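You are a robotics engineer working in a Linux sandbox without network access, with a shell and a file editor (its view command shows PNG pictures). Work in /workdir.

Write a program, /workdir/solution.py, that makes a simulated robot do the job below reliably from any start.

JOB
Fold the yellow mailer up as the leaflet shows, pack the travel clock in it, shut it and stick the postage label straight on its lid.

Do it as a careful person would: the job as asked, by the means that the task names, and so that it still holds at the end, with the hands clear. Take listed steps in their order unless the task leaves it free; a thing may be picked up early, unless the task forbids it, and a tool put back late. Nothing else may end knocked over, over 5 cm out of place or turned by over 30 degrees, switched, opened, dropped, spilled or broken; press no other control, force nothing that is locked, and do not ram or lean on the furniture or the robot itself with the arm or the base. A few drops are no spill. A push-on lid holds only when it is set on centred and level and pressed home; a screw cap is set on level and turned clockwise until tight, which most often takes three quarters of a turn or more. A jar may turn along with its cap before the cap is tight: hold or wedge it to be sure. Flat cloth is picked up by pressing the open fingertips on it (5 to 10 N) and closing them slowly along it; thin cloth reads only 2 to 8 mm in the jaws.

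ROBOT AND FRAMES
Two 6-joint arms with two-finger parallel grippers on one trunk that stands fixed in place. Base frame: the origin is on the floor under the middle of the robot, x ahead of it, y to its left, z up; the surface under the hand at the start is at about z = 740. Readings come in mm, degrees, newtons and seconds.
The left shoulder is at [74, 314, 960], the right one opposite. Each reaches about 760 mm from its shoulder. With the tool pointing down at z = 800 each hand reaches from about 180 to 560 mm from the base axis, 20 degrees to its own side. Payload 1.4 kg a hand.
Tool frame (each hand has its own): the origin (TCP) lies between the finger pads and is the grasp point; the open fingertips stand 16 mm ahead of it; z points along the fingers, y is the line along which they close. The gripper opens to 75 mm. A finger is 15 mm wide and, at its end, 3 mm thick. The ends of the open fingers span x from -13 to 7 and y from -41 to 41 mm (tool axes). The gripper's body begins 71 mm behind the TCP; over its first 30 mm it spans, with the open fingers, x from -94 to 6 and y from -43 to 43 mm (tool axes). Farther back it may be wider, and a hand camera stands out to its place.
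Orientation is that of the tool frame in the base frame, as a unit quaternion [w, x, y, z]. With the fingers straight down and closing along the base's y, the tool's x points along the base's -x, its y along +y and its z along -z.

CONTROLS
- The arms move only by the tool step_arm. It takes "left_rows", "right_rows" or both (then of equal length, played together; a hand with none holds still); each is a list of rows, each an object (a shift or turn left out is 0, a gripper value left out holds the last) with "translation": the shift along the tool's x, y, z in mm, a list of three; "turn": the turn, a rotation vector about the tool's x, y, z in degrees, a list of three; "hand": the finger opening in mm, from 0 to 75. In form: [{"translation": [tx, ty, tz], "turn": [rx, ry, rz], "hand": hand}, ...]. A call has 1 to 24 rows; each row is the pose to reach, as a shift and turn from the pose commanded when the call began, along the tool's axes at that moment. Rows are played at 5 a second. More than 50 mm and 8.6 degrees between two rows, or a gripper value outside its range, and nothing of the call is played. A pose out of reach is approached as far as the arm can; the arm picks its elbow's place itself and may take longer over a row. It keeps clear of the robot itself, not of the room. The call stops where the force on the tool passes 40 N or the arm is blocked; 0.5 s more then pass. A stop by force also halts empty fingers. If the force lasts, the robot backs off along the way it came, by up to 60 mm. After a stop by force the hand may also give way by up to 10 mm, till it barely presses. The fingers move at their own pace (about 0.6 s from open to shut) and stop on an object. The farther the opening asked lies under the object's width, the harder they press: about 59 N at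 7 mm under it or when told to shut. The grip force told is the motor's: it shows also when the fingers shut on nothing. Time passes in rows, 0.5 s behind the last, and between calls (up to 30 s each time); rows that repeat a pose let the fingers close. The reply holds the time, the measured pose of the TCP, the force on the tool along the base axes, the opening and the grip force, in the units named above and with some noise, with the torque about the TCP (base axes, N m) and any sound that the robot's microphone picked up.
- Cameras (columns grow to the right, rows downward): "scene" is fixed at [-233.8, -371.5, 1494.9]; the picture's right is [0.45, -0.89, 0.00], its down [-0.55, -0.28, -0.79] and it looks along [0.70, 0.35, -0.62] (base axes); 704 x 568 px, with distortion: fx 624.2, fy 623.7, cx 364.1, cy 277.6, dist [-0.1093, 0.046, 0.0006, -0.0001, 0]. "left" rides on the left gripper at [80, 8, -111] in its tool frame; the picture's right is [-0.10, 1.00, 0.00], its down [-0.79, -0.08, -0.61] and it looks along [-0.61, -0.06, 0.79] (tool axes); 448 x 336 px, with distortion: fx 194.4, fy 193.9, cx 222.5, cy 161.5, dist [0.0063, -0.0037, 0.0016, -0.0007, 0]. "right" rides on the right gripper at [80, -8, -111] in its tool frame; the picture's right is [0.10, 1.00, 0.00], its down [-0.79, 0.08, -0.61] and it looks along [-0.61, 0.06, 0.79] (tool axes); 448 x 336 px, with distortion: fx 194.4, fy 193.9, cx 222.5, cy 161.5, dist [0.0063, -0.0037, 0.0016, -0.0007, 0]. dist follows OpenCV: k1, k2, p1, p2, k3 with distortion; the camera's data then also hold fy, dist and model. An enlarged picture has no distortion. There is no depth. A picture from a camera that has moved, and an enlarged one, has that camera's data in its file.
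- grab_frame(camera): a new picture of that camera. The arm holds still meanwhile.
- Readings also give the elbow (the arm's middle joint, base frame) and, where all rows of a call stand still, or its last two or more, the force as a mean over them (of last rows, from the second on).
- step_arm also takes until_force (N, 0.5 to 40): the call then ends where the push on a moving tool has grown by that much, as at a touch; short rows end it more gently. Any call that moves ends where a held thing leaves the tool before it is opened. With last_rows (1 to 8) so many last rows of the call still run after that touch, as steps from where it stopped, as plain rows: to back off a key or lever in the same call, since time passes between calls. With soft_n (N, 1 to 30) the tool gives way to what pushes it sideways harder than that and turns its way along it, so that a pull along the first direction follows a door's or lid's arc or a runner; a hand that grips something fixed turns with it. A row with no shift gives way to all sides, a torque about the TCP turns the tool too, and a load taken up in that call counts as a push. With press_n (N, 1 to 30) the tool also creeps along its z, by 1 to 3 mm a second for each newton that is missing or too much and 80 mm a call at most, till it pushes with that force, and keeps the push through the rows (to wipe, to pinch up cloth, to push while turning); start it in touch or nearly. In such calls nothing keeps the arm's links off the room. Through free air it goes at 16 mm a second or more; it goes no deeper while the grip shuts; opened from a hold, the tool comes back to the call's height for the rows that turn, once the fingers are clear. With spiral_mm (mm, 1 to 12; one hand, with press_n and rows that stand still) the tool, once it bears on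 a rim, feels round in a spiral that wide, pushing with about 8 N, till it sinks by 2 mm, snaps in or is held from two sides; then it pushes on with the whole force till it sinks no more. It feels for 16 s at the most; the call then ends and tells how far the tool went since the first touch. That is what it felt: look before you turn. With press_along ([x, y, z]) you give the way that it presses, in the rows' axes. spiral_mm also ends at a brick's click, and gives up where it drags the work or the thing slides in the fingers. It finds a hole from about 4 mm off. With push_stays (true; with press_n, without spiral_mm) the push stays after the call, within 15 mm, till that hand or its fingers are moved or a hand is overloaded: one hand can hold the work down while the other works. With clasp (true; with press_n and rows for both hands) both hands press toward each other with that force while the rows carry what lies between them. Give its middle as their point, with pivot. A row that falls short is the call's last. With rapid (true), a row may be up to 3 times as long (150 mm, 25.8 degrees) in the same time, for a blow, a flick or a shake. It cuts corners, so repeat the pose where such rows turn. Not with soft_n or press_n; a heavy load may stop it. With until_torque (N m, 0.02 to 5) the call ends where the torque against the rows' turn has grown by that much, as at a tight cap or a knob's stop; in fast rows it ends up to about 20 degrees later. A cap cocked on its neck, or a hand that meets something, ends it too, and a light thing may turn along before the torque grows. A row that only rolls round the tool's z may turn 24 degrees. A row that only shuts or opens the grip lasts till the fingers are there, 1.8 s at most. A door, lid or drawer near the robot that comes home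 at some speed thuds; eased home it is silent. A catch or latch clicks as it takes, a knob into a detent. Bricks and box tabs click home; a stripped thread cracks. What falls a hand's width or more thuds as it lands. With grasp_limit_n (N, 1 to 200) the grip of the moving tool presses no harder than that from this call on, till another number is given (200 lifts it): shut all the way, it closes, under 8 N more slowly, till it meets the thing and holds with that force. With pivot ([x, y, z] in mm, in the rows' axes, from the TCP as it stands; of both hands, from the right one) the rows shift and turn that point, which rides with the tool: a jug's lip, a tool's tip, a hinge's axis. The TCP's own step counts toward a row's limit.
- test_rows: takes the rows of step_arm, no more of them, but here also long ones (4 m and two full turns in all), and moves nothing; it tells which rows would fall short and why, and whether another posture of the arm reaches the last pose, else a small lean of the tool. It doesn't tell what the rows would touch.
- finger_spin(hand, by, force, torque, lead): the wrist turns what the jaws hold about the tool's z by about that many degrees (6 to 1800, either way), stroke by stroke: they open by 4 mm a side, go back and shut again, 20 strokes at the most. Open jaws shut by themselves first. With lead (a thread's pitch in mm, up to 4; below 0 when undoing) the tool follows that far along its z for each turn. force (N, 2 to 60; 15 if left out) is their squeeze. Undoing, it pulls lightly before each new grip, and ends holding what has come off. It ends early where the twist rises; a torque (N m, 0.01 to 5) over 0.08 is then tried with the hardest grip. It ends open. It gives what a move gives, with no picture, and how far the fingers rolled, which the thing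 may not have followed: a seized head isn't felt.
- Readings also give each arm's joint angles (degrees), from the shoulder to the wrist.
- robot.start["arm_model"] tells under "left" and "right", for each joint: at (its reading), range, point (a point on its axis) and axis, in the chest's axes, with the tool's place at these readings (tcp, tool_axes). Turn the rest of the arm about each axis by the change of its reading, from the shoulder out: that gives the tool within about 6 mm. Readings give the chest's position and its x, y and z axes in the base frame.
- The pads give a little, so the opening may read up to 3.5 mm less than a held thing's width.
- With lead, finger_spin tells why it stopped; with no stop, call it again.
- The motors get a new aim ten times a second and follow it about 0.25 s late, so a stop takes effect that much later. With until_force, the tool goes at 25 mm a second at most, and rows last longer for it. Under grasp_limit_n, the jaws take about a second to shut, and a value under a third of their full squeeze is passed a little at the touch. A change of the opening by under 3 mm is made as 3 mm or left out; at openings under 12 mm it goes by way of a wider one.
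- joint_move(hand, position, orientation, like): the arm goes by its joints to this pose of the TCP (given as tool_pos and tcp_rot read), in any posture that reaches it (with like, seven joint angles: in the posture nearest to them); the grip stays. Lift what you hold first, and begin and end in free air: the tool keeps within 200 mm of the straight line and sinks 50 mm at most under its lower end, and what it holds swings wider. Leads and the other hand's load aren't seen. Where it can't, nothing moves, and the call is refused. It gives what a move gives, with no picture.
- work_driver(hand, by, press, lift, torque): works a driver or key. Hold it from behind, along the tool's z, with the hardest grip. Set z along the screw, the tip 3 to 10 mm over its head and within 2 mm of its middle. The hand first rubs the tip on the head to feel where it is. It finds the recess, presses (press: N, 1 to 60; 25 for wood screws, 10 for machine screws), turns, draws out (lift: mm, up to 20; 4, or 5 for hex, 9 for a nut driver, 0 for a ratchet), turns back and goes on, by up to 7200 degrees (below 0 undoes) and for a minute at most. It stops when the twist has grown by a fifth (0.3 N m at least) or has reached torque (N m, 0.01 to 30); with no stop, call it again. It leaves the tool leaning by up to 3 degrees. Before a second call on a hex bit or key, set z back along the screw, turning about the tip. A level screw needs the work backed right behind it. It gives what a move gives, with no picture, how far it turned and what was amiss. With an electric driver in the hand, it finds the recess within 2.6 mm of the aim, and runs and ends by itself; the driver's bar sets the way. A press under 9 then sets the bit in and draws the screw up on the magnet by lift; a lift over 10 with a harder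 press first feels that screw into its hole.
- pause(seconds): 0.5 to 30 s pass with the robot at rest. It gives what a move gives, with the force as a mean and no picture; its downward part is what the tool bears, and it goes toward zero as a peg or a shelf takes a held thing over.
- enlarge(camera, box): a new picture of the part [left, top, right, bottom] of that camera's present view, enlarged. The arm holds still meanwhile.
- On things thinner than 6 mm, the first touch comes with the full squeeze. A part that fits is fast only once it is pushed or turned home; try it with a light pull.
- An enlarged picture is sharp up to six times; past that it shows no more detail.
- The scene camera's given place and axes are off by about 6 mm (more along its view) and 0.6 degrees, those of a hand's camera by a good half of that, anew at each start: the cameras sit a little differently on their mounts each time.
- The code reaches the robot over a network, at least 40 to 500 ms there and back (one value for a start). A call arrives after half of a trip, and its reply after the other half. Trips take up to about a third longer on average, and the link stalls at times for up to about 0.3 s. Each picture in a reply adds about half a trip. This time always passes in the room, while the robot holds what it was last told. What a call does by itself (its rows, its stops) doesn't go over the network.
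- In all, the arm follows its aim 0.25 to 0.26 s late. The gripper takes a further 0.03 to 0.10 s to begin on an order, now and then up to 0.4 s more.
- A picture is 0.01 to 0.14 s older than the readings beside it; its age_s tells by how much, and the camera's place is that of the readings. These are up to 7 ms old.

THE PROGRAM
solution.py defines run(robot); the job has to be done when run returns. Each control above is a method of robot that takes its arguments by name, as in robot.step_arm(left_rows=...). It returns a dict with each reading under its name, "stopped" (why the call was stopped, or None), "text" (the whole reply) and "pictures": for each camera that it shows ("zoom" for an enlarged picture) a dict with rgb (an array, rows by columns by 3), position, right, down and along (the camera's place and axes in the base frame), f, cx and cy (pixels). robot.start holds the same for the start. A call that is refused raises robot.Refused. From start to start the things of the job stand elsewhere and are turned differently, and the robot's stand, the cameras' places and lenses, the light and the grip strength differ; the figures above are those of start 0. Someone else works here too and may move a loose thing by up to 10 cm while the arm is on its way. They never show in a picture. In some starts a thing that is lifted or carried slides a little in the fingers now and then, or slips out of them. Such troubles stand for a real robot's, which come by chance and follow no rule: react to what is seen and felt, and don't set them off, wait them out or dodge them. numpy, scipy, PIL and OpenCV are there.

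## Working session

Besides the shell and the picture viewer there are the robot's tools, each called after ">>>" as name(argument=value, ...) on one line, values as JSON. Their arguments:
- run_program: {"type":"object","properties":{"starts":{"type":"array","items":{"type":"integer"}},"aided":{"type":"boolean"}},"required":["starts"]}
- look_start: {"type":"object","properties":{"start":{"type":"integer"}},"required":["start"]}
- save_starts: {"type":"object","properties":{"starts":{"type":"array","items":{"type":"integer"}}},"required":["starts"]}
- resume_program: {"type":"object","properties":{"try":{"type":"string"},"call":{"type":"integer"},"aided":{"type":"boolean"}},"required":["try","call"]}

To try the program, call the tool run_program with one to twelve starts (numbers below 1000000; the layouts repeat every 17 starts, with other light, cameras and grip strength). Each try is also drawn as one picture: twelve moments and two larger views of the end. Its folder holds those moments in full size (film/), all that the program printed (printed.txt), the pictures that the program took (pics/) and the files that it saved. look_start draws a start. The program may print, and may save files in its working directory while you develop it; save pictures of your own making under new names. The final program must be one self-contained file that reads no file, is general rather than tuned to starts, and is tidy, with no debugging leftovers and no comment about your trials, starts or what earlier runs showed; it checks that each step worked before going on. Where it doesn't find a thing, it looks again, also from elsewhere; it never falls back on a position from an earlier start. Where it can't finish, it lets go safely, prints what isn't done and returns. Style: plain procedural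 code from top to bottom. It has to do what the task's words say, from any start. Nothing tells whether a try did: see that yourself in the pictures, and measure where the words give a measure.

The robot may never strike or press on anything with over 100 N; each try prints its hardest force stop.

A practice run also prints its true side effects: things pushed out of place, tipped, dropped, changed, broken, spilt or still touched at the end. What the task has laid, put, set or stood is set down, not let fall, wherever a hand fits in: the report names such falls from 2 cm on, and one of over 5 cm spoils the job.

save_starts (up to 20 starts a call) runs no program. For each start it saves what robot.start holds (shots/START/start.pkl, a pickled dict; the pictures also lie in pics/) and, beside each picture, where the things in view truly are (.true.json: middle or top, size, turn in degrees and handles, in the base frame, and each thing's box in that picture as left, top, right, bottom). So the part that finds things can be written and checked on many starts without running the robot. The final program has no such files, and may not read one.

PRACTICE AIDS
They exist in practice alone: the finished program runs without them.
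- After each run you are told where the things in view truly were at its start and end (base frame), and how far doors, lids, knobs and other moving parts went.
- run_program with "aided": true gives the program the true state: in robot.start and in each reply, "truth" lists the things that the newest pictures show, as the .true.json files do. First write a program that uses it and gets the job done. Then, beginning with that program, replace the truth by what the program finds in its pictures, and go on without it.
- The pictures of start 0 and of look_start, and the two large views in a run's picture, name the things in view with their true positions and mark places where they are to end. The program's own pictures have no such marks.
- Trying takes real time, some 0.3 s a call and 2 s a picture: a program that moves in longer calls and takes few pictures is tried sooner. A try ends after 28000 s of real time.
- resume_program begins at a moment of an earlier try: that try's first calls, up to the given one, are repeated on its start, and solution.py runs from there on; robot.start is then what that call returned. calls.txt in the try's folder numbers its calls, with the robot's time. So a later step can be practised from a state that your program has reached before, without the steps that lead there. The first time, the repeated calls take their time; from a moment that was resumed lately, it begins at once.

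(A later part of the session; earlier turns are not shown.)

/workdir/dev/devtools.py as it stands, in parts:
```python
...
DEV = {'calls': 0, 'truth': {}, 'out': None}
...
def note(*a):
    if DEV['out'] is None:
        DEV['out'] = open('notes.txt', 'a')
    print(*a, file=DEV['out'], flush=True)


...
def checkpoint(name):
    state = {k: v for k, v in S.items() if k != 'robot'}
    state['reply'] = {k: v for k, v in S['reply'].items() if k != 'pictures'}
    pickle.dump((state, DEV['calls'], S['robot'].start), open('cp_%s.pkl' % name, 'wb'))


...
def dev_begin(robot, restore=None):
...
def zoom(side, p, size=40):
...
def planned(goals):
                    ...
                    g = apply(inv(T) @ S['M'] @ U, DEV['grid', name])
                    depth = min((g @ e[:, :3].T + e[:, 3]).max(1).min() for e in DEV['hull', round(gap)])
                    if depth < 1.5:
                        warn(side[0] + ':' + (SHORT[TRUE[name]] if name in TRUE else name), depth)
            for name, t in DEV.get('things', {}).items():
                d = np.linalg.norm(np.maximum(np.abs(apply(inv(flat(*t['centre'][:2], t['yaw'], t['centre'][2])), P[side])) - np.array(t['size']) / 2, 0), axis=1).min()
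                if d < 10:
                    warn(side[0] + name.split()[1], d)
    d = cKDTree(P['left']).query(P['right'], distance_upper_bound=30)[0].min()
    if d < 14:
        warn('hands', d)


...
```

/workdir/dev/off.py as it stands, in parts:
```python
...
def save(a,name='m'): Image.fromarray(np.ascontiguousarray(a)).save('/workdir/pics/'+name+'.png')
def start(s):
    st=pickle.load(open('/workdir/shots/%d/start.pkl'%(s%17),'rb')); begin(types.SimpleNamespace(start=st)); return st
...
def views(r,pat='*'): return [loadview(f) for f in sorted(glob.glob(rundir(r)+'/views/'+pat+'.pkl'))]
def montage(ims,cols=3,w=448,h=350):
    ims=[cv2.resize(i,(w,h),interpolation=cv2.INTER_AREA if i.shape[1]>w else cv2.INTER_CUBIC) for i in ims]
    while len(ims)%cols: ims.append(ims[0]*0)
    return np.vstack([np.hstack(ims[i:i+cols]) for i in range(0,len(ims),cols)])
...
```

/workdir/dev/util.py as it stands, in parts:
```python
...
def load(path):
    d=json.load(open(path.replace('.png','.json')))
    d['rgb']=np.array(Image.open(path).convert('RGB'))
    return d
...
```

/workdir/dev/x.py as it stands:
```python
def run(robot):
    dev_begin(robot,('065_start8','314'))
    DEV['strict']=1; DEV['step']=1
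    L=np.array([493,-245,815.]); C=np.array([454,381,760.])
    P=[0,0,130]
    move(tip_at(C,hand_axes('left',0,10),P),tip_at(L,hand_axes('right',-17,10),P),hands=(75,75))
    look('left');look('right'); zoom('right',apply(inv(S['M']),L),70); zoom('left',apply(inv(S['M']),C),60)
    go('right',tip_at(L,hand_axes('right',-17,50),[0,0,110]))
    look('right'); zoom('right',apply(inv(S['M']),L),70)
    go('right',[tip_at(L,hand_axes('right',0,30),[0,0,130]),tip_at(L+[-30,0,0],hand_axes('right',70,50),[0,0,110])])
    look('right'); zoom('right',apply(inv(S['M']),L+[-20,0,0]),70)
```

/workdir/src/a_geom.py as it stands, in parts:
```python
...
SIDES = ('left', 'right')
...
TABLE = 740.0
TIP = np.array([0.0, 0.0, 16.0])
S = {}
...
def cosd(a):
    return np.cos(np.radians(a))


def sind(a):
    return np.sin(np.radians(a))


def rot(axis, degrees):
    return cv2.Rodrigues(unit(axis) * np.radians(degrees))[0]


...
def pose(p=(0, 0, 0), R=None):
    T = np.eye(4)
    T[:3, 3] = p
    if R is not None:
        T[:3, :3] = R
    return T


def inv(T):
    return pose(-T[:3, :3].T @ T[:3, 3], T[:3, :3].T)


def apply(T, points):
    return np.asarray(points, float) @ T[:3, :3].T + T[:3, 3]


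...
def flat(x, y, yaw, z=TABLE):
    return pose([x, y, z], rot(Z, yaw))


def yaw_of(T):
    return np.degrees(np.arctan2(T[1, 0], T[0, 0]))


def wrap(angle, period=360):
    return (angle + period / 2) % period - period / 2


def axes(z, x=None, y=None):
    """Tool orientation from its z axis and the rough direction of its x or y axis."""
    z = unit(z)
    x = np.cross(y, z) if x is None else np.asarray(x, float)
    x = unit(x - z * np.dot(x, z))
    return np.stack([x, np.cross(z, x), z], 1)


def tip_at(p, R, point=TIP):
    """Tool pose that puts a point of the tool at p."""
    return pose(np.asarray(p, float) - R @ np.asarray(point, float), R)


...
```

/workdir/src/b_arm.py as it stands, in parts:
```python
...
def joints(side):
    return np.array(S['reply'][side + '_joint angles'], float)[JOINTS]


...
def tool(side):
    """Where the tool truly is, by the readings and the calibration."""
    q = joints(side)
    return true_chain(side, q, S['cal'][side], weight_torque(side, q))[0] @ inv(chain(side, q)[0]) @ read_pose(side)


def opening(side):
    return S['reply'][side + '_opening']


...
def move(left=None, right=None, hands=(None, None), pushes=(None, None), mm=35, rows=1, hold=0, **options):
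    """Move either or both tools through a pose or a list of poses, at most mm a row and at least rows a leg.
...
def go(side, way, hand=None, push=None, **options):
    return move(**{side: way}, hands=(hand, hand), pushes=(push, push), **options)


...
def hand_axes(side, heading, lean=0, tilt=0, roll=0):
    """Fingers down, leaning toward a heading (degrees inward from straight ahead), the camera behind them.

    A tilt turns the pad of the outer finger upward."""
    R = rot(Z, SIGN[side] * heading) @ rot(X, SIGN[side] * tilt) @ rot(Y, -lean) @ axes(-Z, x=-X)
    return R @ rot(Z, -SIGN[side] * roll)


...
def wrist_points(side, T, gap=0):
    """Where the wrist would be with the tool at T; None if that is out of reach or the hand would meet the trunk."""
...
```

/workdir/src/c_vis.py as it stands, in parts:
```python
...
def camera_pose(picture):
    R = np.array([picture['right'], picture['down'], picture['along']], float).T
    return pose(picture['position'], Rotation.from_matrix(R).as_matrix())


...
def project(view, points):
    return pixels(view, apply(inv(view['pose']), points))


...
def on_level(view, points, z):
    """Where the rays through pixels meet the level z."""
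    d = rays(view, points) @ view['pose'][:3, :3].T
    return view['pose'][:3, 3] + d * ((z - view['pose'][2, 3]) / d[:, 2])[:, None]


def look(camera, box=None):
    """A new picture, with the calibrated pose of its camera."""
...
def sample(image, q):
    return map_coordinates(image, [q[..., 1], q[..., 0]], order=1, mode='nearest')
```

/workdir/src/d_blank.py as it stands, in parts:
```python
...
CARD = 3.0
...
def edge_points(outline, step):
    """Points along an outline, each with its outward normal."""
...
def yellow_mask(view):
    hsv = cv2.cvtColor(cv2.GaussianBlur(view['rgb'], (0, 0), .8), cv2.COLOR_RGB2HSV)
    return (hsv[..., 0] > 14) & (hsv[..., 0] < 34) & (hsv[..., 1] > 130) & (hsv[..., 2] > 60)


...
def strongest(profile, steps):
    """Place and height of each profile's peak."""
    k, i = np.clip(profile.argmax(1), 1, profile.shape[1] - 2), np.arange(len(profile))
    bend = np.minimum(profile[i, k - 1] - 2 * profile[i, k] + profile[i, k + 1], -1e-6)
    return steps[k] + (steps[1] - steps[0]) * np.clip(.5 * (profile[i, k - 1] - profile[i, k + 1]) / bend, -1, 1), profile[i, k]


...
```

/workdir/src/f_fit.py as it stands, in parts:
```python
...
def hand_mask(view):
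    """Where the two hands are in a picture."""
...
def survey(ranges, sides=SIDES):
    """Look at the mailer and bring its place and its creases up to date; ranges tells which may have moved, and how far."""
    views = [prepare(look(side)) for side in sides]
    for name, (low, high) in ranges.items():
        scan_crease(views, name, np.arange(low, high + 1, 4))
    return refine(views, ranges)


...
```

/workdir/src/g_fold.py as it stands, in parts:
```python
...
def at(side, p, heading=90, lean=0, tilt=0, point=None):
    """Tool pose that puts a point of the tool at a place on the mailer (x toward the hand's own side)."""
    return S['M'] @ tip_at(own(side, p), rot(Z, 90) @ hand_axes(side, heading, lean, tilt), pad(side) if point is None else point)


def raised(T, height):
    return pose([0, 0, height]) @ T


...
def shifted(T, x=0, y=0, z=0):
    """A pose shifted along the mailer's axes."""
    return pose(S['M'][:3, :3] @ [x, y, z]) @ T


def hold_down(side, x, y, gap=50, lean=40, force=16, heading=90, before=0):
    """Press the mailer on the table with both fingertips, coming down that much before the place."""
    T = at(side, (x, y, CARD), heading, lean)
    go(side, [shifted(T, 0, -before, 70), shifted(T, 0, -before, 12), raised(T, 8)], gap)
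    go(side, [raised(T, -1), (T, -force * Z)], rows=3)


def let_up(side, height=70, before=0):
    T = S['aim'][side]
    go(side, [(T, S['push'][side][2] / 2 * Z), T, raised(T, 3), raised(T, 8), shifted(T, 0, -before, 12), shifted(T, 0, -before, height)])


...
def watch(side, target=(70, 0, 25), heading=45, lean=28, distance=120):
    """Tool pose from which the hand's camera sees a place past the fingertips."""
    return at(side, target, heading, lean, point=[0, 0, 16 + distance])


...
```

View /workdir/pics/m.png

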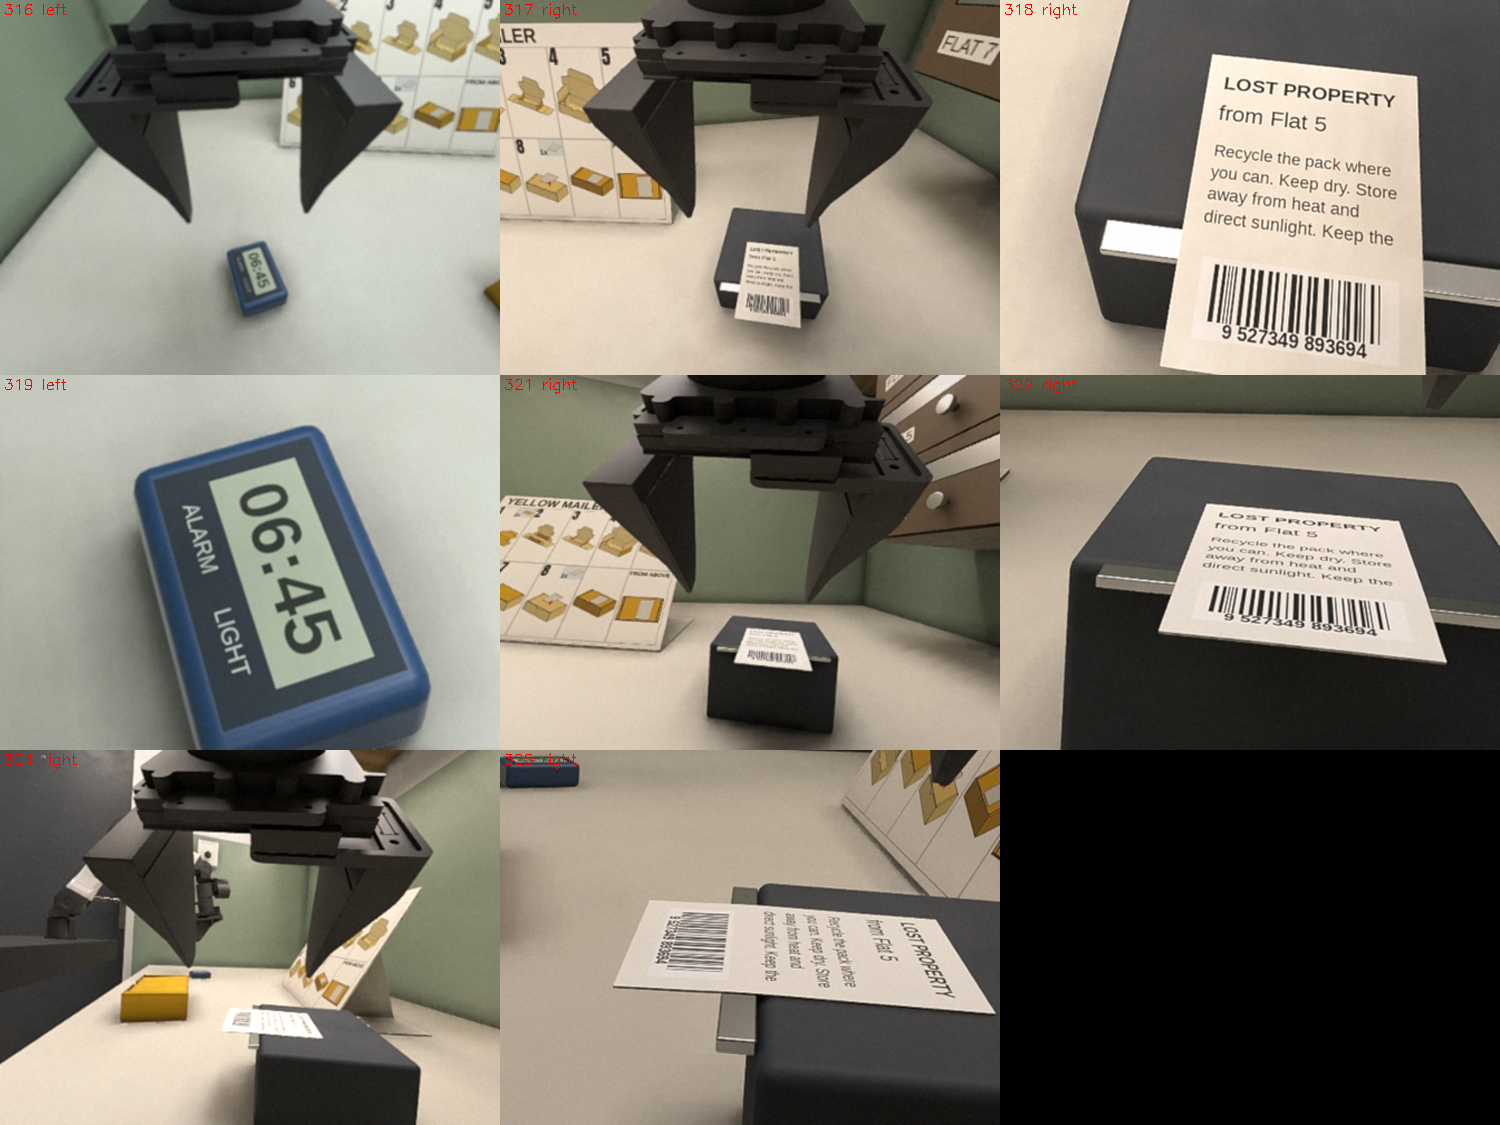

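```bash
cd /workdir && cat dev/lay.py | head -30; cat > dev/t.py <<'E'
LAB=[(423,-301,-68),(548,-281,-116),(553,-321,-61),(471,-230,-64),(559,-329,-101),(385,-232,-67),(366,-165,-124),(414,-267,-68),(493,-245,-107),(583,-326,-109),(411,-120,-87),(538,-241,-106),(492,-296,-70),(390,-255,-78),(517,-199,-66),(422,-227,-74),(431,-357,-65)]
def lab(L,phi,beta,up):
    R=axes([-sind(phi),cosd(phi),0],y=up*Z)
    return L@pose([0,-26,0])@pose(R=rot(X,-beta))@tip_at([0,0,0],R)
def runs(vals,f):
    g=[v for v in vals if f(v)]; out=[]
    for v in g:
        if out and v-out[-1][1]<=5: out[-1][1]=v
        else: out.append([v,v])
    return ','.join('%d..%d'%tuple(o) for o in out) or '-'
def ok2(side,T):
    for q6 in (0,):
        w=wrist_points(side,T,20)
        if w is not None and not ((w[:3,0]<200)&(w[:3,2]<885)).any(): return True
    return False
def run(robot):
    dev_begin(robot,('063_start8','274'))
    print(S['model']['right']['low'],S['model']['right']['high'])
    for i,l in enumerate(LAB):
        L=flat(*l,z=815)
        print(i,l,[[runs(range(-90,95,5),lambda p:ok2('right',lab(L,p,b,up))) for b in (5,20,35)] for up in (1,-1)])
    for m in ((350,50,-90),(400,50,-90),(450,50,-90),(500,50,-90),(350,50,-60),(400,50,-60),(350,0,-45),(350,120,-45)):
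        L=flat(*m,z=794)@pose([15,0,0])
        print(m,[[runs(range(-90,95,5),lambda p:ok2('right',lab(L,p,b,up))) for b in (15,25,35)] for up in (1,-1)])
E
./dry t
```

```text
from off import *
import json
ims=[]
for s in range(17):
    st=start(s); T={}
    for c in ('scene','left','right'):
        t=json.load(open('/workdir/shots/%d/pics/000_%s.true.json'%(s,c)))
        for x in (t if isinstance(t,list) else t['things']): T[x['name']]=x
    cell=3
    y,x=np.meshgrid(np.arange(560,-460,-cell),np.arange(880,130,-cell))
    g=np.dstack([x,y,np.full(x.shape,740.)])
    im=np.zeros(x.shape+(3,),np.uint8)
    for c in ('left','right','scene'):
        v=dict(st['pictures'][c]); v['pose']=camera_pose(v)
        q=project(v,g).astype(np.float32)
        w=cv2.remap(v['rgb'],q[...,0],q[...,1],cv2.INTER_LINEAR)
        m=(w.max(2)>75)|(im.max(2)==0); im[m]=w[m]
    px=lambda p:np.int32(np.c_[(560-p[:,1])/cell,(880-p[:,0])/cell])
    o='%d '%s
    for n,col in (('travel clock',(0,0,255)),('label feeder',(255,0,255)),('postage label',(0,255,0)),('yellow mailer',(255,0,0))):
        if n not in T: continue
        t=T[n]; M=flat(*t['centre'][:2],t['yaw']); a,b=np.array(t['size'][:2])/2
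        o+=' %s(%d,%d,%d)'%(n.split()[1],*t['centre'][:2],t['yaw'])
        polys=[p[3] for p in PANELS.values()] if 'mailer' in n else [[(-a,-b),(a,-b),(a,b),(-a,b)]]
        for p in polys: cv2.polylines(im,[px(apply(M,np.c_[np.array(p),np.zeros(len(p))]))],True,col,1)
    for X_ in (200,400,600,800): cv2.line(im,(0,(880-X_)//cell),(8,(880-X_)//cell),(255,255,0),1)
    cv2.line(im,(560//cell,240),(560//cell,250),(255,255,0),1)
    cv2.putText(im,str(s),(10,20),0,.6,(255,255,0),2); ims.append(im); print(o)
save(montage(ims,5,340,250))
[-145.  -85.   26.  -85.    5. -115.] [170. 115. 172.  85. 175. 115.]
0 (423, -301, -68) [['-85..-85,25..30', '-75..-70,0..50', '-75..55'], ['-75..-75', '-85..-55,15..15', '-85..5']]
1 (548, -281, -116) [['-30..-20,75..90', '-15..90', '-5..90'], ['-40..0', '-40..40,80..85', '-40..85']]
2 (553, -321, -61) [['0..30', '-40..40', '-85..40'], ['-90..-75,20..25', '-90..5', '-85..-5']]
3 (471, -230, -64) [['-75..-75,30..40', '-75..-60,-5..55', '-70..55'], ['-75..-65,40..40', '-80..-35,10..25', '-80..20']]
4 (559, -329, -101) [['-50..-40,45..70', '-45..70', '-40..75'], ['-60..-25,65..70', '-60..70', '-60..65']]
5 (385, -232, -67) [['35..35,50..50', '10..60', '-55..-40,-5..65'], ['-70..-70,-60..-60', '-75..-50', '-80..-15,15..20']]
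6 (366, -165, -124) [['-', '-', '-'], ['-', '-20..-15,25..30', '-30..45']]
7 (414, -267, -68) [['30..35', '-65..-60,5..55', '-65..60'], ['-70..-65', '-80..-45,20..20', '-80..15']]
8 (493, -245, -107) [['-30..-25,80..80', '-15..5,50..80', '-10..80'], ['-40..-15', '-45..20,80..85', '-50..85']]
9 (583, -326, -109) [['-40..-30,50..80', '-35..80', '-25..80'], ['-50..-10,75..80', '-50..80', '-50..80']]
10 (411, -120, -87) [['80..80', '-15..-5,60..80', '-5..80'], ['-40..-25', '-50..10,80..80', '-50..80']]
11 (538, -241, -106) [['-35..-25,70..85', '-20..85', '-15..85'], ['-45..-10', '-45..40,60..85', '-45..85']]
12 (492, -296, -70) [['-80..-80,25..35', '-80..-60,-10..50', '-80..55'], ['-80..-70,35..35', '-85..-35,5..20', '-85..15']]
13 (390, -255, -78) [['45..45,60..60', '-45..-45,20..65', '-45..-30,0..70'], ['-65..-50', '-70..-35,35..35', '-75..-5,25..30']]
14 (517, -199, -66) [['-75..-70,25..45', '-70..60', '-70..60'], ['-75..-55,45..50', '-80..35', '-80..30']]
15 (422, -227, -74) [['45..45', '-50..-45,15..65', '-50..70'], ['-65..-50', '-70..-25,35..40', '-75..35']]
16 (431, -357, -65) [['10..20,30..30', '-15..40', '-45..45'], ['-90..-90', '-90..-85', '-90..-10']]
(350, 50, -90) [['-', '-', '30..45'], ['-', '-', '-25..55']]
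(400, 50, -90) [['-', '15..35', '25..75'], ['-25..-15', '-25..40', '-25..65']]
(450, 50, -90) [['-5..20,75..90', '5..90', '15..85'], ['-25..35', '-25..60', '-25..80']]
(500, 50, -90) [['-10..90', '0..90', '10..85'], ['-25..50', '-25..85', '-20..90']]
(350, 50, -60) [['50..75', '-25..-25,30..75', '-20..-20,-5..80'], ['75..80', '-5..80', '-30..80']]
(400, 50, -60) [['35..75', '-35..75', '-30..75'], ['-55..-40,60..75', '-55..-30,-10..75', '-55..75']]
(350, 0, -45) [['30..65', '10..70', '-50..-35,-5..70'], ['45..50', '-10..45', '-30..45']]
(350, 120, -45) [['15..70', '10..75', '-40..-35,-5..75'], ['40..70', '-10..70', '-30..65']]
seconds 0.0
```

```bash
cd /workdir && cat > dev/m.py <<'E'
from off import *
ims=[]
for s in (0,2,3,6,9,10,14,16):
    st=start(s)
    ims+= [st['pictures'][c]['rgb'][::-1,::-1] for c in ('left','right')]
save(montage(ims,4,360,270))
E
cd dev && python3 m.py; ls ../shots
```

```text
0
1
10
11
12
13
14
15
16
2
3
4
5
6
7
8
9
```

View /workdir/pics/m.png

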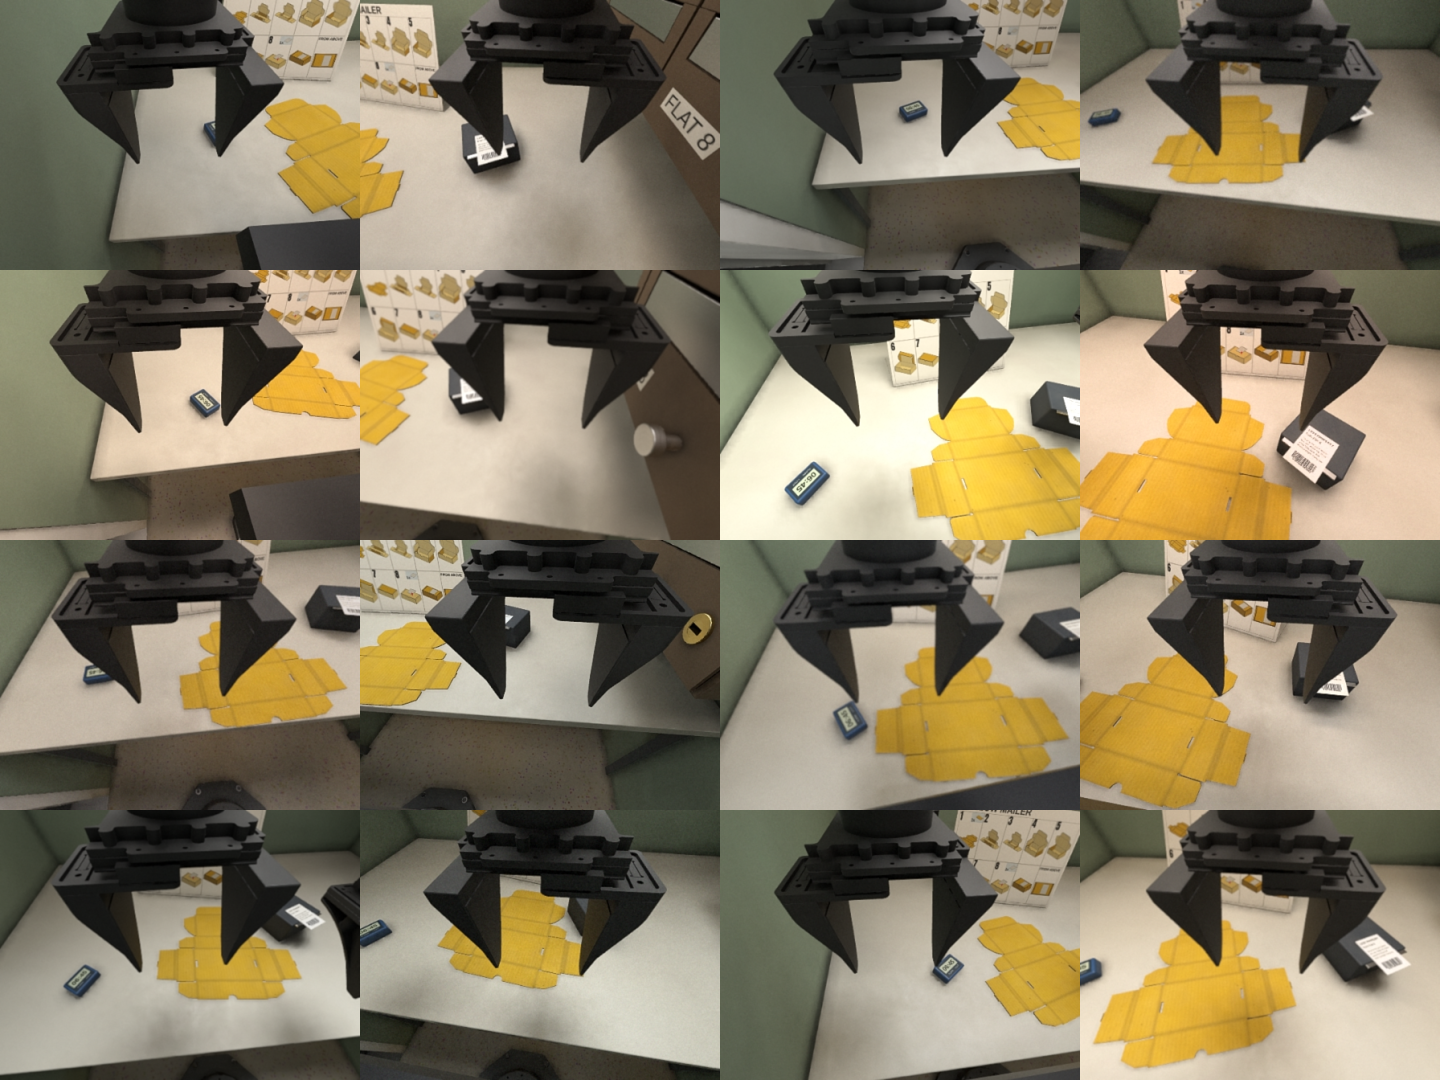

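```bash
cd /workdir && cat > src/i_things.py <<'E'


# ---------------------------------------------------------------- the clock and the label

CLOCK = np.array([72., 50., 24.])
LABEL = np.array([60., 84.])
FEEDER_TOP = TABLE + 75


def rectangle(size):
    return np.array([(-1, -1), (1, -1), (1, 1), (-1, 1)]) * np.asarray(size)[:2] / 2


def spot_clock(view):
    """The clock's pose in a picture, from the outline of its blue case; None if it is not in full view."""
    rgb = cv2.GaussianBlur(view['rgb'].astype(np.float32), (0, 0), .7) + 8
    rgb /= np.median(rgb[rgb.min(2) >= np.percentile(rgb.min(2), 80)], axis=0)
    hands = hand_mask(view)
    blue = (rgb[..., 2] > 1.3 * rgb[..., 0]) & (rgb[..., 2] > 1.08 * rgb[..., 1]) & (rgb[..., 0] < .6) & (hands == 0)
    turns = np.arange(0, 360, 10)
    ways = np.c_[cosd(turns), sind(turns)]
    case = np.array([(*(c + r * w), z) for c in rectangle(CLOCK - 10) for w in ways[::3] for r, z in ((3, 0), (5, 4), (5, 20), (3, 24))])
    best = (1.2, None)
    for contour in sorted(cv2.findContours(np.uint8(blue), cv2.RETR_EXTERNAL, cv2.CHAIN_APPROX_NONE)[0], key=len)[-3:]:
        if len(contour) < 40:
            continue
        extent = (contour[:, 0] @ ways.T).max(0) + .3
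        centre = on_level(view, contour[:, 0], TABLE + CLOCK[2] / 2).mean(0)
        mm = np.linalg.norm(centre - view['pose'][:3, 3]) / view['f']

        def misses(x):
            return np.r_[((project(view, apply(flat(*x), case)) @ ways.T).max(0) - extent) * mm, (x[3] - TABLE) / 2]
        for yaw in (0, 45, 90, 135):
            fit = least_squares(misses, [*centre[:2], yaw, TABLE], max_nfev=20)
            best = min(best, (np.sqrt(np.mean(fit.fun ** 2)) / max(1, mm), flat(*fit.x[:3])), key=lambda b: b[0])
    return best[1]


def fit_label(view, L, reaches=(10, 6, 3, 2)):
    """Fit the edges of the flat label, which is bright in blue against the feeder and the mailer alike."""
    edges = np.array(edge_points(rectangle(LABEL), 3))
    points, out = (np.c_[part, np.zeros(len(edges))] for part in (edges[:, :2], edges[:, 2:]))
    blue, hands = cv2.GaussianBlur(view['rgb'][..., 2].astype(np.float32), (0, 0), .7), hand_mask(view)
    mm = np.linalg.norm(L[:3, 3] - view['pose'][:3, 3]) / view['f']
    for reach in reaches:
        steps = np.arange(-4 * reach - 8, 4 * reach + 9) * max(mm, .5) / 2
        line = project(view, apply(L, points[:, None] + steps[:, None] * out[:, None]))
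        b = sample(blue, line)
        shift, height = strongest(b[:, 6:-10] - np.maximum(b[:, 10:-6], np.maximum(b[:, 13:-3], b[:, 16:])), steps[8:-8])
        ok = (height > .2 * np.percentile(b, 85)) & (sample(hands, line).max(1) == 0)
        if ok.sum() < 40:
            return None
        found = project(view, apply(L, points + shift[:, None] * out))[ok]

        def misses(d):
            seen = apply(inv(L @ flat(*d)), on_level(view, found, L[2, 3] + d[3]))
            return np.r_[((seen - points[ok]) * out[ok]).sum(1), d[3] / 2]
        fit = least_squares(misses, np.zeros(4), loss='cauchy', f_scale=reach / 5)
        L = L @ flat(*fit.x)
    return L if (np.abs(fit.fun[:-1]) < max(.8, .6 * mm)).sum() > .5 * len(edges) else None


def spot_label(view):
    """The pose of the label on its dark feeder in a picture, its y axis pointing away from its free end; or None."""
    cell = 3
    x, y = np.meshgrid(np.arange(150, 800, cell), np.arange(-600, 600, cell))
    q = project(view, np.dstack([x, y, np.full(x.shape, FEEDER_TOP)])).astype(np.float32)
    light = cv2.dilate(view['rgb'].max(2), np.ones((2, 2)))
    vote = np.clip(6 * (light / np.percentile(light, 90) - .55), -1, 1) * (hand_mask(view) == 0) * ~yellow_mask(view)
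    votes = cv2.remap(np.float32(vote), q[..., 0], q[..., 1], cv2.INTER_LINEAR)
    best = (.45, None)
    for yaw in range(0, 360, 6):
        scores = []
        for size, centre, sign in ((LABEL, (0, 0), 1), ((24, 70), (-45, 25), -1), ((24, 70), (45, 25), -1), ((100, 30), (0, 61), -1)):
            shape = np.zeros((71, 71), np.float32)
            cv2.fillPoly(shape, [np.int32((rectangle(size) + centre) @ rot(Z, yaw)[:2, :2].T / cell + 35.5)], 1)
            scores.append(cv2.filter2D(votes, -1, sign * shape / shape.sum(), borderType=cv2.BORDER_CONSTANT))
        _, score, _, (col, row) = cv2.minMaxLoc((np.min(scores, 0) + np.mean(scores, 0)) / 2)
        if score > best[0]:
            best = (score, flat(x[row, col], y[row, col], yaw, FEEDER_TOP))
    return None if best[1] is None else fit_label(view, best[1])
E
cat > dev/m.py <<'E'
from off import *
import json
def f(T): return None if T is None else (*T[:3,3].round(1),round(yaw_of(T),1))
def d(T,t,per): return '-' if T is None else '(%d %d %d %d)'%(*(T[:3,3]-t['centre']),wrap(yaw_of(T)-t['yaw'],per))
for s in range(17):
    st=start(s); T={}
    for c in ('scene','left','right'):
        t=json.load(open('/workdir/shots/%d/pics/000_%s.true.json'%(s,c)))
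        for x in (t if isinstance(t,list) else t['things']): T[x['name']]=x
    o='%d'%s
    for c in ('left','right','scene'):
        v=dict(st['pictures'][c]); v['pose']=camera_pose(v); v['name']=c; v['tools']={side: (tool(side), opening(side), joints(side)) for side in SIDES}
        o+=' | c'+d(spot_clock(v),T['travel clock'],180)+' l'+d(spot_label(v),T['postage label'],360)
    print(o)
for v in views(66):
    t=time.time(); print(v['n'],np.array(f(spot_clock(v))),np.array(f(spot_label(v))),round(time.time()-t,1))
E
cd dev && python3 m.py
```

```text
0 | c- l- | c- l- | c(8 5 -12 0) l-
1 | c- l- | c- l- | c- l-
2 | c- l- | c- l- | c(-1 4 -12 0) l(-2 4 18 0)
3 | c- l- | c- l- | c- l-
4 | c- l(7 50 29 2) | c- l- | c- l(8 10 20 0)
5 | c(24 8 -12 -1) l- | c(-4 23 -12 1) l- | c- l-
6 | c(-19 8 -12 2) l- | c- l(-6 6 -4 -2) | c- l-
7 | c(5 23 -12 0) l- | c- l(-9 -2 6 -1) | c- l-
8 | c- l- | c- l- | c(9 5 -12 0) l(2 1 7 0)
9 | c- l- | c- l- | c(11 -1 -12 0) l-
10 | c- l- | c- l- | c- l(3 15 1 -178)
11 | c- l- | c- l- | c(-8 -3 -12 0) l(-13 -13 11 0)
12 | c(8 2 -12 2) l- | c- l- | c- l-
13 | c(34 1 -12 0) l- | c- l(-13 -2 -13 -1) | c(10 18 -12 1) l(-1 9 8 0)
14 | c(24 4 -12 3) l- | c- l- | c- l-
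15 | c(5 -1 -12 2) l- | c- l- | c- l(7 5 14 0)
16 | c- l- | c- l(7 15 2 1) | c- l(-1 -11 10 0)
316 [455.6 375.9 740.   12. ] None 1.2
317 None [ 483.  -258.3  818.5 -108.2] 1.1
318 None [ 484.1 -258.1  817.3 -108. ] 1.0
319 None None 1.1
321 None [ 479.2 -256.   817.5 -108.1] 1.1
322 None [ 474.7 -255.   820.4 -107.7] 1.0
324 None None 1.0
325 None [ 483.4 -255.7  815.9 -107.5] 1.1
```

```bash
cd /workdir && python3 - <<'E'
s=open('src/i_things.py').read()
s=s.replace('''        found = project(view, apply(L, points + shift[:, None] * out))[ok]

        def misses(d):
            seen = apply(inv(L @ flat(*d)), on_level(view, found, L[2, 3] + d[3]))
            return np.r_[((seen - points[ok]) * out[ok]).sum(1), d[3] / 2]
        fit = least_squares(misses, np.zeros(4), loss='cauchy', f_scale=reach / 5)
        L = L @ flat(*fit.x)
''','''
        def misses(d):
            return np.r_[(((apply(flat(*d[:3], 0), points) - points) * out).sum(1) + d[3] - shift)[ok], d[3]]
        fit = least_squares(misses, np.zeros(4), loss='cauchy', f_scale=reach / 5, bounds=([-30, -30, -30, -1.5], [30, 30, 30, 1.5]))
        L = L @ flat(*fit.x[:3], 0)
''')
s+='''

def label_grip(L, y=-28, z=0, pitch=30, point=TIP):
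    """Tool pose with the fingers over and under the label's near end."""
    return L @ tip_at([0, y, z], rot(X, -pitch) @ axes([-sind(S['skew']), cosd(S['skew']), 0], y=-Z), point)
'''
open('src/i_things.py','w').write(s)
open('dev/x.py','w').write('''def lt():
    t=DEV['truth'].get('postage label'); f=DEV['truth'].get('label feeder')
    note('   label',t and (t['centre'],t['yaw'],t['tilt'],t['foot_top_z']),f and f['centre'])
def side(L):
    zoom('left',apply(inv(S['M'])@L,[0,-10,15]),70); lt()
def run(robot):
    dev_begin(robot,('065_start8','314'))
    DEV['strict']=1; DEV['step']=3; S['skew']=-10
    DEV['things']={}
    L=flat(484,-257,-108,815)
    move(tip_at([470,-20,860],hand_axes('left',85,45)),tip_at(L[:3,3],hand_axes('right',-17,20),[0,0,130]),hands=(75,75))
    v=zoom('right',apply(inv(S['M']),L[:3,3]),90)
    if v: L=spot_label(v)
    note(L[:3,3],yaw_of(L)); S['L']=L
    def lower(y,z,gap): return label_grip(L,y,z,30,[0,gap/2,2]),None,gap
    T=lower(-42,-9,34)[0]
    go('right',[raised(T@pose(-50*Z),50),T@pose(-40*Z),T],34)
    side(L)
    go('right',[lower(-42,2,24),lower(-41,5,12)],rows=3); side(L)
    go('right',lower(-40,7,0),rows=3); side(L)
    checkpoint('grip')
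    for s in (15,35,55,75,110):
        go('right',label_grip(L,-28+.2*min(s,75),.7*s,35),mm=5); side(L)
    look('right')
    checkpoint('peeled'); note(DEV['calls'])
''')
E
./dry && ./mk
```

```text
[ 484. -257.  815.] -108.0
   label None None
   label None None
   label None None
   label None None
   label None None
   label None None
   label None None
   label None None
314
seconds 18.8
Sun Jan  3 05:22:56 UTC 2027
```

>>> resume_program(try="065_start8", call=314, aided=true)

```text
start 8: the program ran to its end; ended at 600 s after 19 calls; force stops 0; side effects: lp label is still touched; picture: runs/067_start8/film.png
truly, at the start (base frame, mm): yellow mailer middle [394.0, 2.0, 741.0], turned -104.0 degrees; travel clock middle [454.0, 381.0, 752.0], turned -168.0 degrees; yellow mailer inside top [398.0, 1.0, 743.0], turned -104.0 degrees; postage label middle [493.0, -245.0, 815.0], turned -107.0 degrees; yellow mailer right inner wall middle [353.0, -159.0, 741.0], turned to 0.0 degrees (shut 90.0, open 0.0); yellow mailer right wall top middle [360.0, -134.0, 741.0], turned to 0.0 degrees (shut 90.0, open 0.0); yellow mailer right front ear middle [296.0, -84.0, 741.0], turned to -0.0 degrees (shut 90.0, open 0.0); yellow mailer right outer wall middle [367.0, -107.0, 741.0], turned to -0.0 degrees (shut 90.0, open 0.0); yellow mailer right back ear middle [440.0, -120.0, 741.0], turned to 0.0 degrees (shut 90.0, open 0.0); yellow mailer front wall middle [321.0, 20.0, 741.0], turned to 0.0 degrees (shut 90.0, open 0.0); yellow mailer back wall middle [467.0, -17.0, 741.0], turned to -0.0 degrees (shut 90.0, open 0.0); yellow mailer right lid wing middle [517.0, -126.0, 741.0], turned to 0.0 degrees (shut 90.0, open 0.0); label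 feeder middle [532.0, -257.0, 777.0], turned -107.0 degrees; yellow mailer lid middle [539.0, -35.0, 741.0], turned to -0.0 degrees (shut 90.0, open 0.0); yellow mailer left front ear middle [348.0, 124.0, 741.0], turned to -0.0 degrees (shut 90.0, open 0.0); yellow mailer left outer wall middle [422.0, 111.0, 741.0], turned to -0.0 degrees (shut 90.0, open 0.0)
truly, at the end (base frame, mm): yellow mailer middle [364.0, 49.0, 741.0], turned -90.0 degrees; travel clock middle [454.0, 381.0, 752.0], turned -168.0 degrees; yellow mailer inside top [368.0, 49.0, 743.0], turned -90.0 degrees; postage label middle [501.0, -244.0, 879.0], turned -108.0 degrees; yellow mailer back wall middle [415.0, 49.0, 766.0], turned to 91.4 degrees (shut 90.0, open 0.0); label feeder middle [532.0, -257.0, 777.0], turned -107.0 degrees; yellow mailer right wall top middle [364.0, -37.0, 790.0], turned to 76.5 degrees (shut 90.0, open 0.0); yellow mailer lid middle [364.0, 49.0, 787.0], turned to 91.3 degrees (shut 90.0, open 0.0); yellow mailer right lid wing middle [364.0, -29.0, 770.0], turned to 88.7 degrees (shut 90.0, open 0.0); yellow mailer right inner wall middle [364.0, -33.0, 768.0], turned to 102.4 degrees (shut 90.0, open 0.0); yellow mailer right outer wall middle [364.0, -40.0, 766.0], turned to 89.6 degrees (shut 90.0, open 0.0); yellow mailer left wall top middle [363.0, 134.0, 789.0], turned to 94.1 degrees (shut 90.0, open 0.0); yellow mailer left lid wing middle [363.0, 126.0, 770.0], turned to 88.6 degrees (shut 90.0, open 0.0); yellow mailer tuck flap middle [315.0, 48.0, 764.0], turned to 88.2 degrees (shut 90.0, open 0.0); yellow mailer left inner wall middle [363.0, 130.0, 766.0], turned to 85.0 degrees (shut 90.0, open 0.0); yellow mailer front wall middle [312.0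, 48.0, 765.0], turned to 89.2 degrees (shut 90.0, open 0.0)
truly, parts that move: yellow mailer right inner wall turns from 90 (shut) to 0 (open) degrees: 0 at the start, 0 to 102.4 on the way, 102.4 at the end; yellow mailer right wall top turns from 90 (shut) to 0 (open) degrees: 0 at the start, 0 to 76.5 on the way, 76.5 at the end; yellow mailer right front ear turns from 90 (shut) to 0 (open) degrees: -0 at the start, -0 to 89.4 on the way, 89.4 at the end; yellow mailer right outer wall turns from 90 (shut) to 0 (open) degrees: -0 at the start, -0 to 89.6 on the way, 89.6 at the end; yellow mailer right back ear turns from 90 (shut) to 0 (open) degrees: 0 at the start, 0 to 0 on the way, 0 at the end; yellow mailer front wall turns from 90 (shut) to 0 (open) degrees: 0 at the start, 0 to 89.2 on the way, 89.2 at the end; yellow mailer back wall turns from 90 (shut) to 0 (open) degrees: -0 at the start, -0 to 91.4 on the way, 91.4 at the end; yellow mailer right lid wing turns from 90 (shut) to 0 (open) degrees: 0 at the start, 0 to 88.7 on the way, 88.7 at the end
```

```bash
cd /workdir && ./nt; ./show - all 317-999 3 448
```

```text
runs/067_start8
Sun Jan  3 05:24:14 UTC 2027
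#315 t585 L(66 109 117) e(0 0 -3) f(1 0 1) o75.1 R(288 90 182) e(-4 2 0) f(1 0 0) o74.8  M 364 49 741 y-90 t0 | F=89 B=91 L=91 T=88 lt=94 li=85 lw=89 ro=90 rt=76 ri=102 rfe=89 rw=89 
[ 484.42 -259.43  815.  ] -108.24904331429602
#317 t590 R(296 106 74) e(-5 2 1) f(1 1 -1) o34.2  |  !rlabel=10
   label ([493.0, -245.0, 815.0], -107.0, 0, [814.0, 816.0]) [532.0, -257.0, 777.0]
#319 t592 R(296 102 78) e(-4 2 -1) f(1 -1 0) o12.2  |  !rlabel=0
   label ([493.0, -245.0, 818.0], -107.0, 0, [815.0, 821.0]) [532.0, -257.0, 777.0]
#321 t593 R(296 104 80) e(-3 5 5) f(0 -1 -1) o0.3  |  !rlabel=0
   label ([495.0, -245.0, 822.0], -108.0, 0, [815.0, 829.0]) [532.0, -257.0, 777.0]
#323 t595 R(295 104 86) e(-3 2 0) f(0 0 0) o0.3  |  !rlabel=0
   label ([495.0, -242.0, 826.0], -107.0, 9, [815.0, 836.0]) [532.0, -257.0, 777.0]
#325 t596 R(295 110 101) e(-4 5 1) f(0 -1 0) o0.3  |  !rlabel=2
   label ([500.0, -242.0, 833.0], -108.0, 24, [815.0, 851.0]) [532.0, -257.0, 777.0]
#327 t597 R(297 114 116) e(-4 4 2) f(1 1 0) o0.3  |  !rlabel=9
   label ([499.0, -242.0, 841.0], -108.0, 38, [815.0, 866.0]) [532.0, -257.0, 777.0]
#329 t598 R(298 117 130) e(-3 4 2) f(0 0 0) o0.3  |  
   label ([501.0, -243.0, 853.0], -108.0, 41, [826.0, 880.0]) [532.0, -257.0, 777.0]
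#331 t600 R(297 117 155) e(-4 4 3) f(1 1 0) o0.3  |  
   label ([501.0, -244.0, 879.0], -108.0, 41, [852.0, 906.0]) [532.0, -257.0, 777.0]
333
```

View /workdir/pics/m.png

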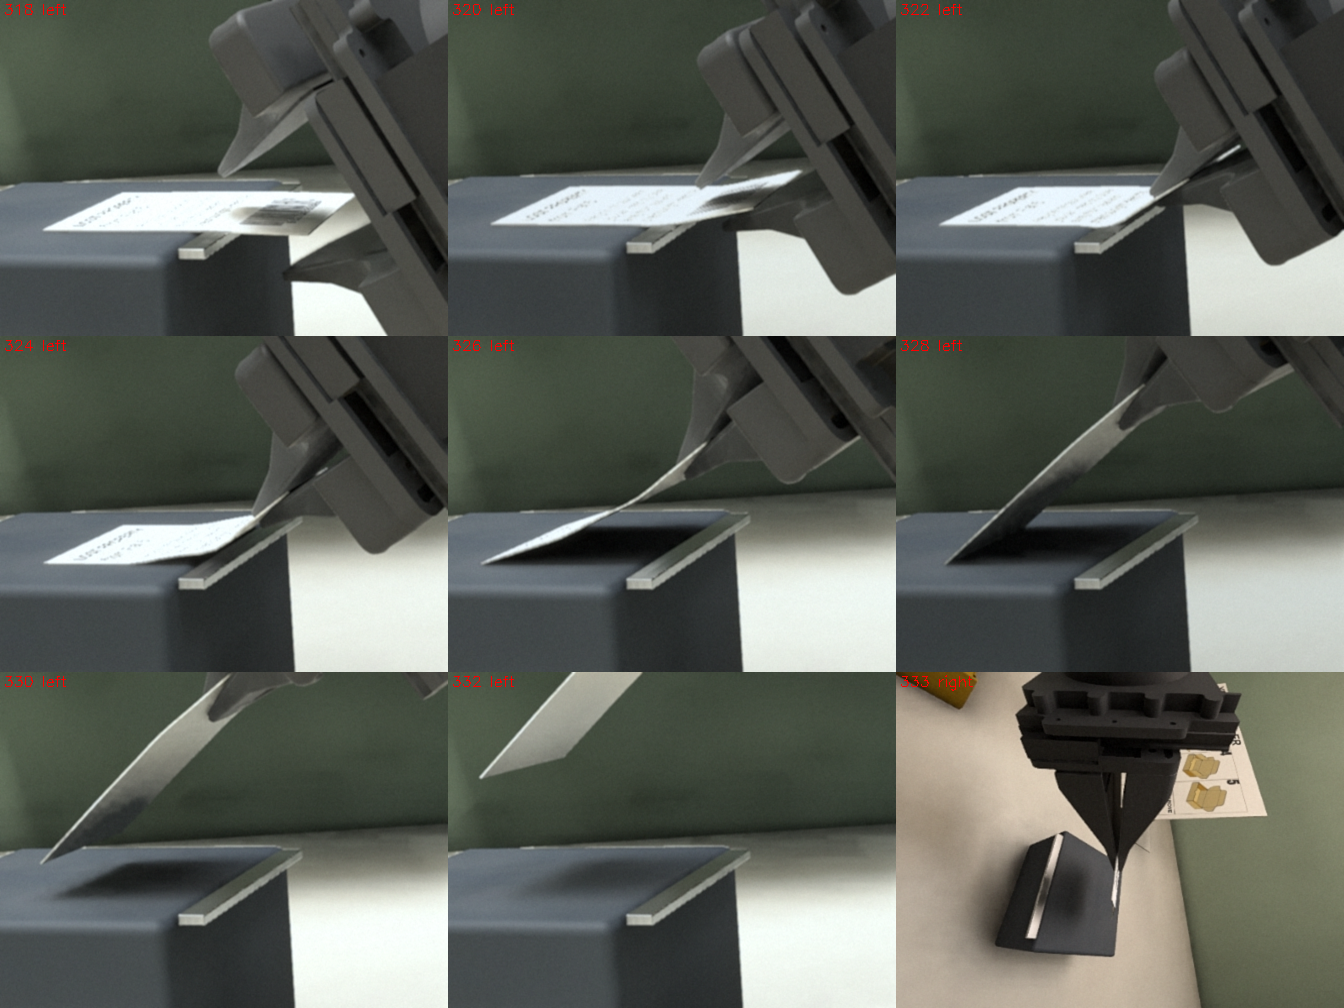

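```bash
cd /workdir && cat > dev/x.py <<'E'
def lt():
    t=DEV['truth'].get('postage label')
    note('   label',t and (t['centre'],t['yaw'],t['tilt'],t['foot_top_z']))
def side():
    zoom('left',(15,-5,60),70); lt()
def run(robot):
    dev_begin(robot,('067_start8','peeled'))
    DEV['strict']=1; DEV['step']=3
    DEV['things']={}
    go('left',tip_at([470,-20,860],hand_axes('left',15,45)))
    look('left',[150,120,300,232]); look('left')
    go('left',watch('left',(15,0,55),75,25))
    survey({},['left'])
    L=S['M']@pose([15,1,51.5])
    def arc(a,up=0): return label_grip(L,42-69*cosd(a),69*sind(a)+up,32)
    go('right',[raised(S['aim']['right'],10)@pose(-30*Z),arc(38,50),arc(38,12)]); side()
    checkpoint('hover'); note('hover',DEV['calls'])
    for a in (38,28,16,6):
        go('right',arc(a),mm=4); side()
    hold_down('left',-15,16,36,30,6); lt()
    checkpoint('held'); note('held',DEV['calls'])
    go('right',S['aim']['right']@pose([0,-7,0]),14,rows=3); look('right'); lt()
    for k in (8,12,30):
        go('right',shifted(S['aim']['right'],0,-k,0),mm=4); zoom('left',(15,-25,55),45); lt()
    let_up('left',40)
    go('left',watch('left',(15,0,55),75,25),75); side()
E
./dry && ./mk
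```

```text
run:16 !hands=1
   label None
hover 333
run:19 !hands=1
   label None
run:19 !hands=1
   label None
run:19 !hands=6
   label None
   label None
run:20 hold_down:38 !l:L=-4 !hands=9
run:20 hold_down:39 !l:L=-6 !hands=6 !l:floor=1 !l:B=1
   label None
held 333
run:22 !hands=1
   label None
run:24 !hands=1
   label None
run:24 !hands=4
   label None
   label None
run:25 let_up:44 !l:B=1 !l:L=-6
   label None
seconds 29.0
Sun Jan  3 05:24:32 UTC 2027
```

```bash
cd /workdir && python3 - <<'E'
s=open('src/g_fold.py').read()
s=s.replace("heading=90, before=0):\n    \"\"\"Press","heading=90, before=0, z=CARD):\n    \"\"\"Press").replace("T = at(side, (x, y, CARD), heading, lean)","T = at(side, (x, y, z), heading, lean)")
open('src/g_fold.py','w').write(s)
s=open('dev/x.py').read()
s=s.replace("watch('left',(15,0,55),75,25)","watch('left',(-15,0,55),95,35,140)").replace("hold_down('left',-15,16,36,30,6)","hold_down('left',-12,18,30,42,6,95,z=50)")
open('dev/x.py','w').write(s)
E
./dry | grep -v None && ./mk
```

```text
run:16 !hands=2
hover 333
run:19 !hands=10
run:20 hold_down:39 !l:L=0
held 333
run:25 let_up:44 !l:L=1
seconds 29.0
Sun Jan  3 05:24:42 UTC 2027
```

```bash
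cd /workdir && python3 - <<'E'
s=open('dev/x.py').read()
s=s.replace("watch('left',(-15,0,55),95,35,140)","watch('left',(-35,10,55),95,35,140)")
open('dev/x.py','w').write(s)
E
./dry | grep -v None && ./mk
```

```text
run:16 !hands=1
hover 333
run:20 hold_down:39 !l:L=0
held 333
run:25 let_up:44 !l:L=1
seconds 28.8
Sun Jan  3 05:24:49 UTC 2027
```

```bash
cd /workdir && python3 - <<'E'
s=open('dev/devtools.py').read()
s=s.replace("""    d = cKDTree(P['left']).query(P['right'], distance_upper_bound=30)[0].min()
    if d < 14:
""","""    dd, ii = cKDTree(P['left']).query(P['right'], distance_upper_bound=30)
    d = dd.min()
    if d < 14:
        if DEV.get('where'):
            print('   near', apply(inv(S['M']), P['right'][dd.argmin()]), len(P['left']) - ii[dd.argmin()], len(dd) - dd.argmin())
""")
open('dev/devtools.py','w').write(s)
E
sed -i "s/DEV\['things'\]={}/DEV['things']={}; DEV['where']='DRY' in globals()/" dev/x.py; ./dry | grep -v None
```

```text
   near [-24.78 -50.59 271.66] 1009 142
   near [-32.41 -31.12 248.73] 1136 150
   near [-54.9  -42.92 246.36] 1034 152
   near [-35.26 -27.64 235.38] 1239 2469
   near [-47.21 -26.94 199.03] 1324 1009
   near [-89.84 -42.46 216.47] 1049 2472
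   near [-81.63 -43.69 198.24] 1223 2424
run:16 !hands=1
hover 333
run:20 hold_down:39 !l:L=0
held 333
run:25 let_up:44 !l:L=1
seconds 28.8
```

```bash
cd /workdir && python3 - <<'E'
s=open('dev/x.py').read()
s=s.replace("@pose(-30*Z),arc(38,50),arc(38,12)]","@pose(-30*Z),shifted(arc(38,45),110),arc(38,25),arc(38,12)]")
open('dev/x.py','w').write(s)
E
./dry | grep -v None && ./mk
```

```text
hover 333
run:20 hold_down:39 !l:L=0
held 333
run:25 let_up:44 !l:L=1
seconds 28.8
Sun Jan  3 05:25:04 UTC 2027
```

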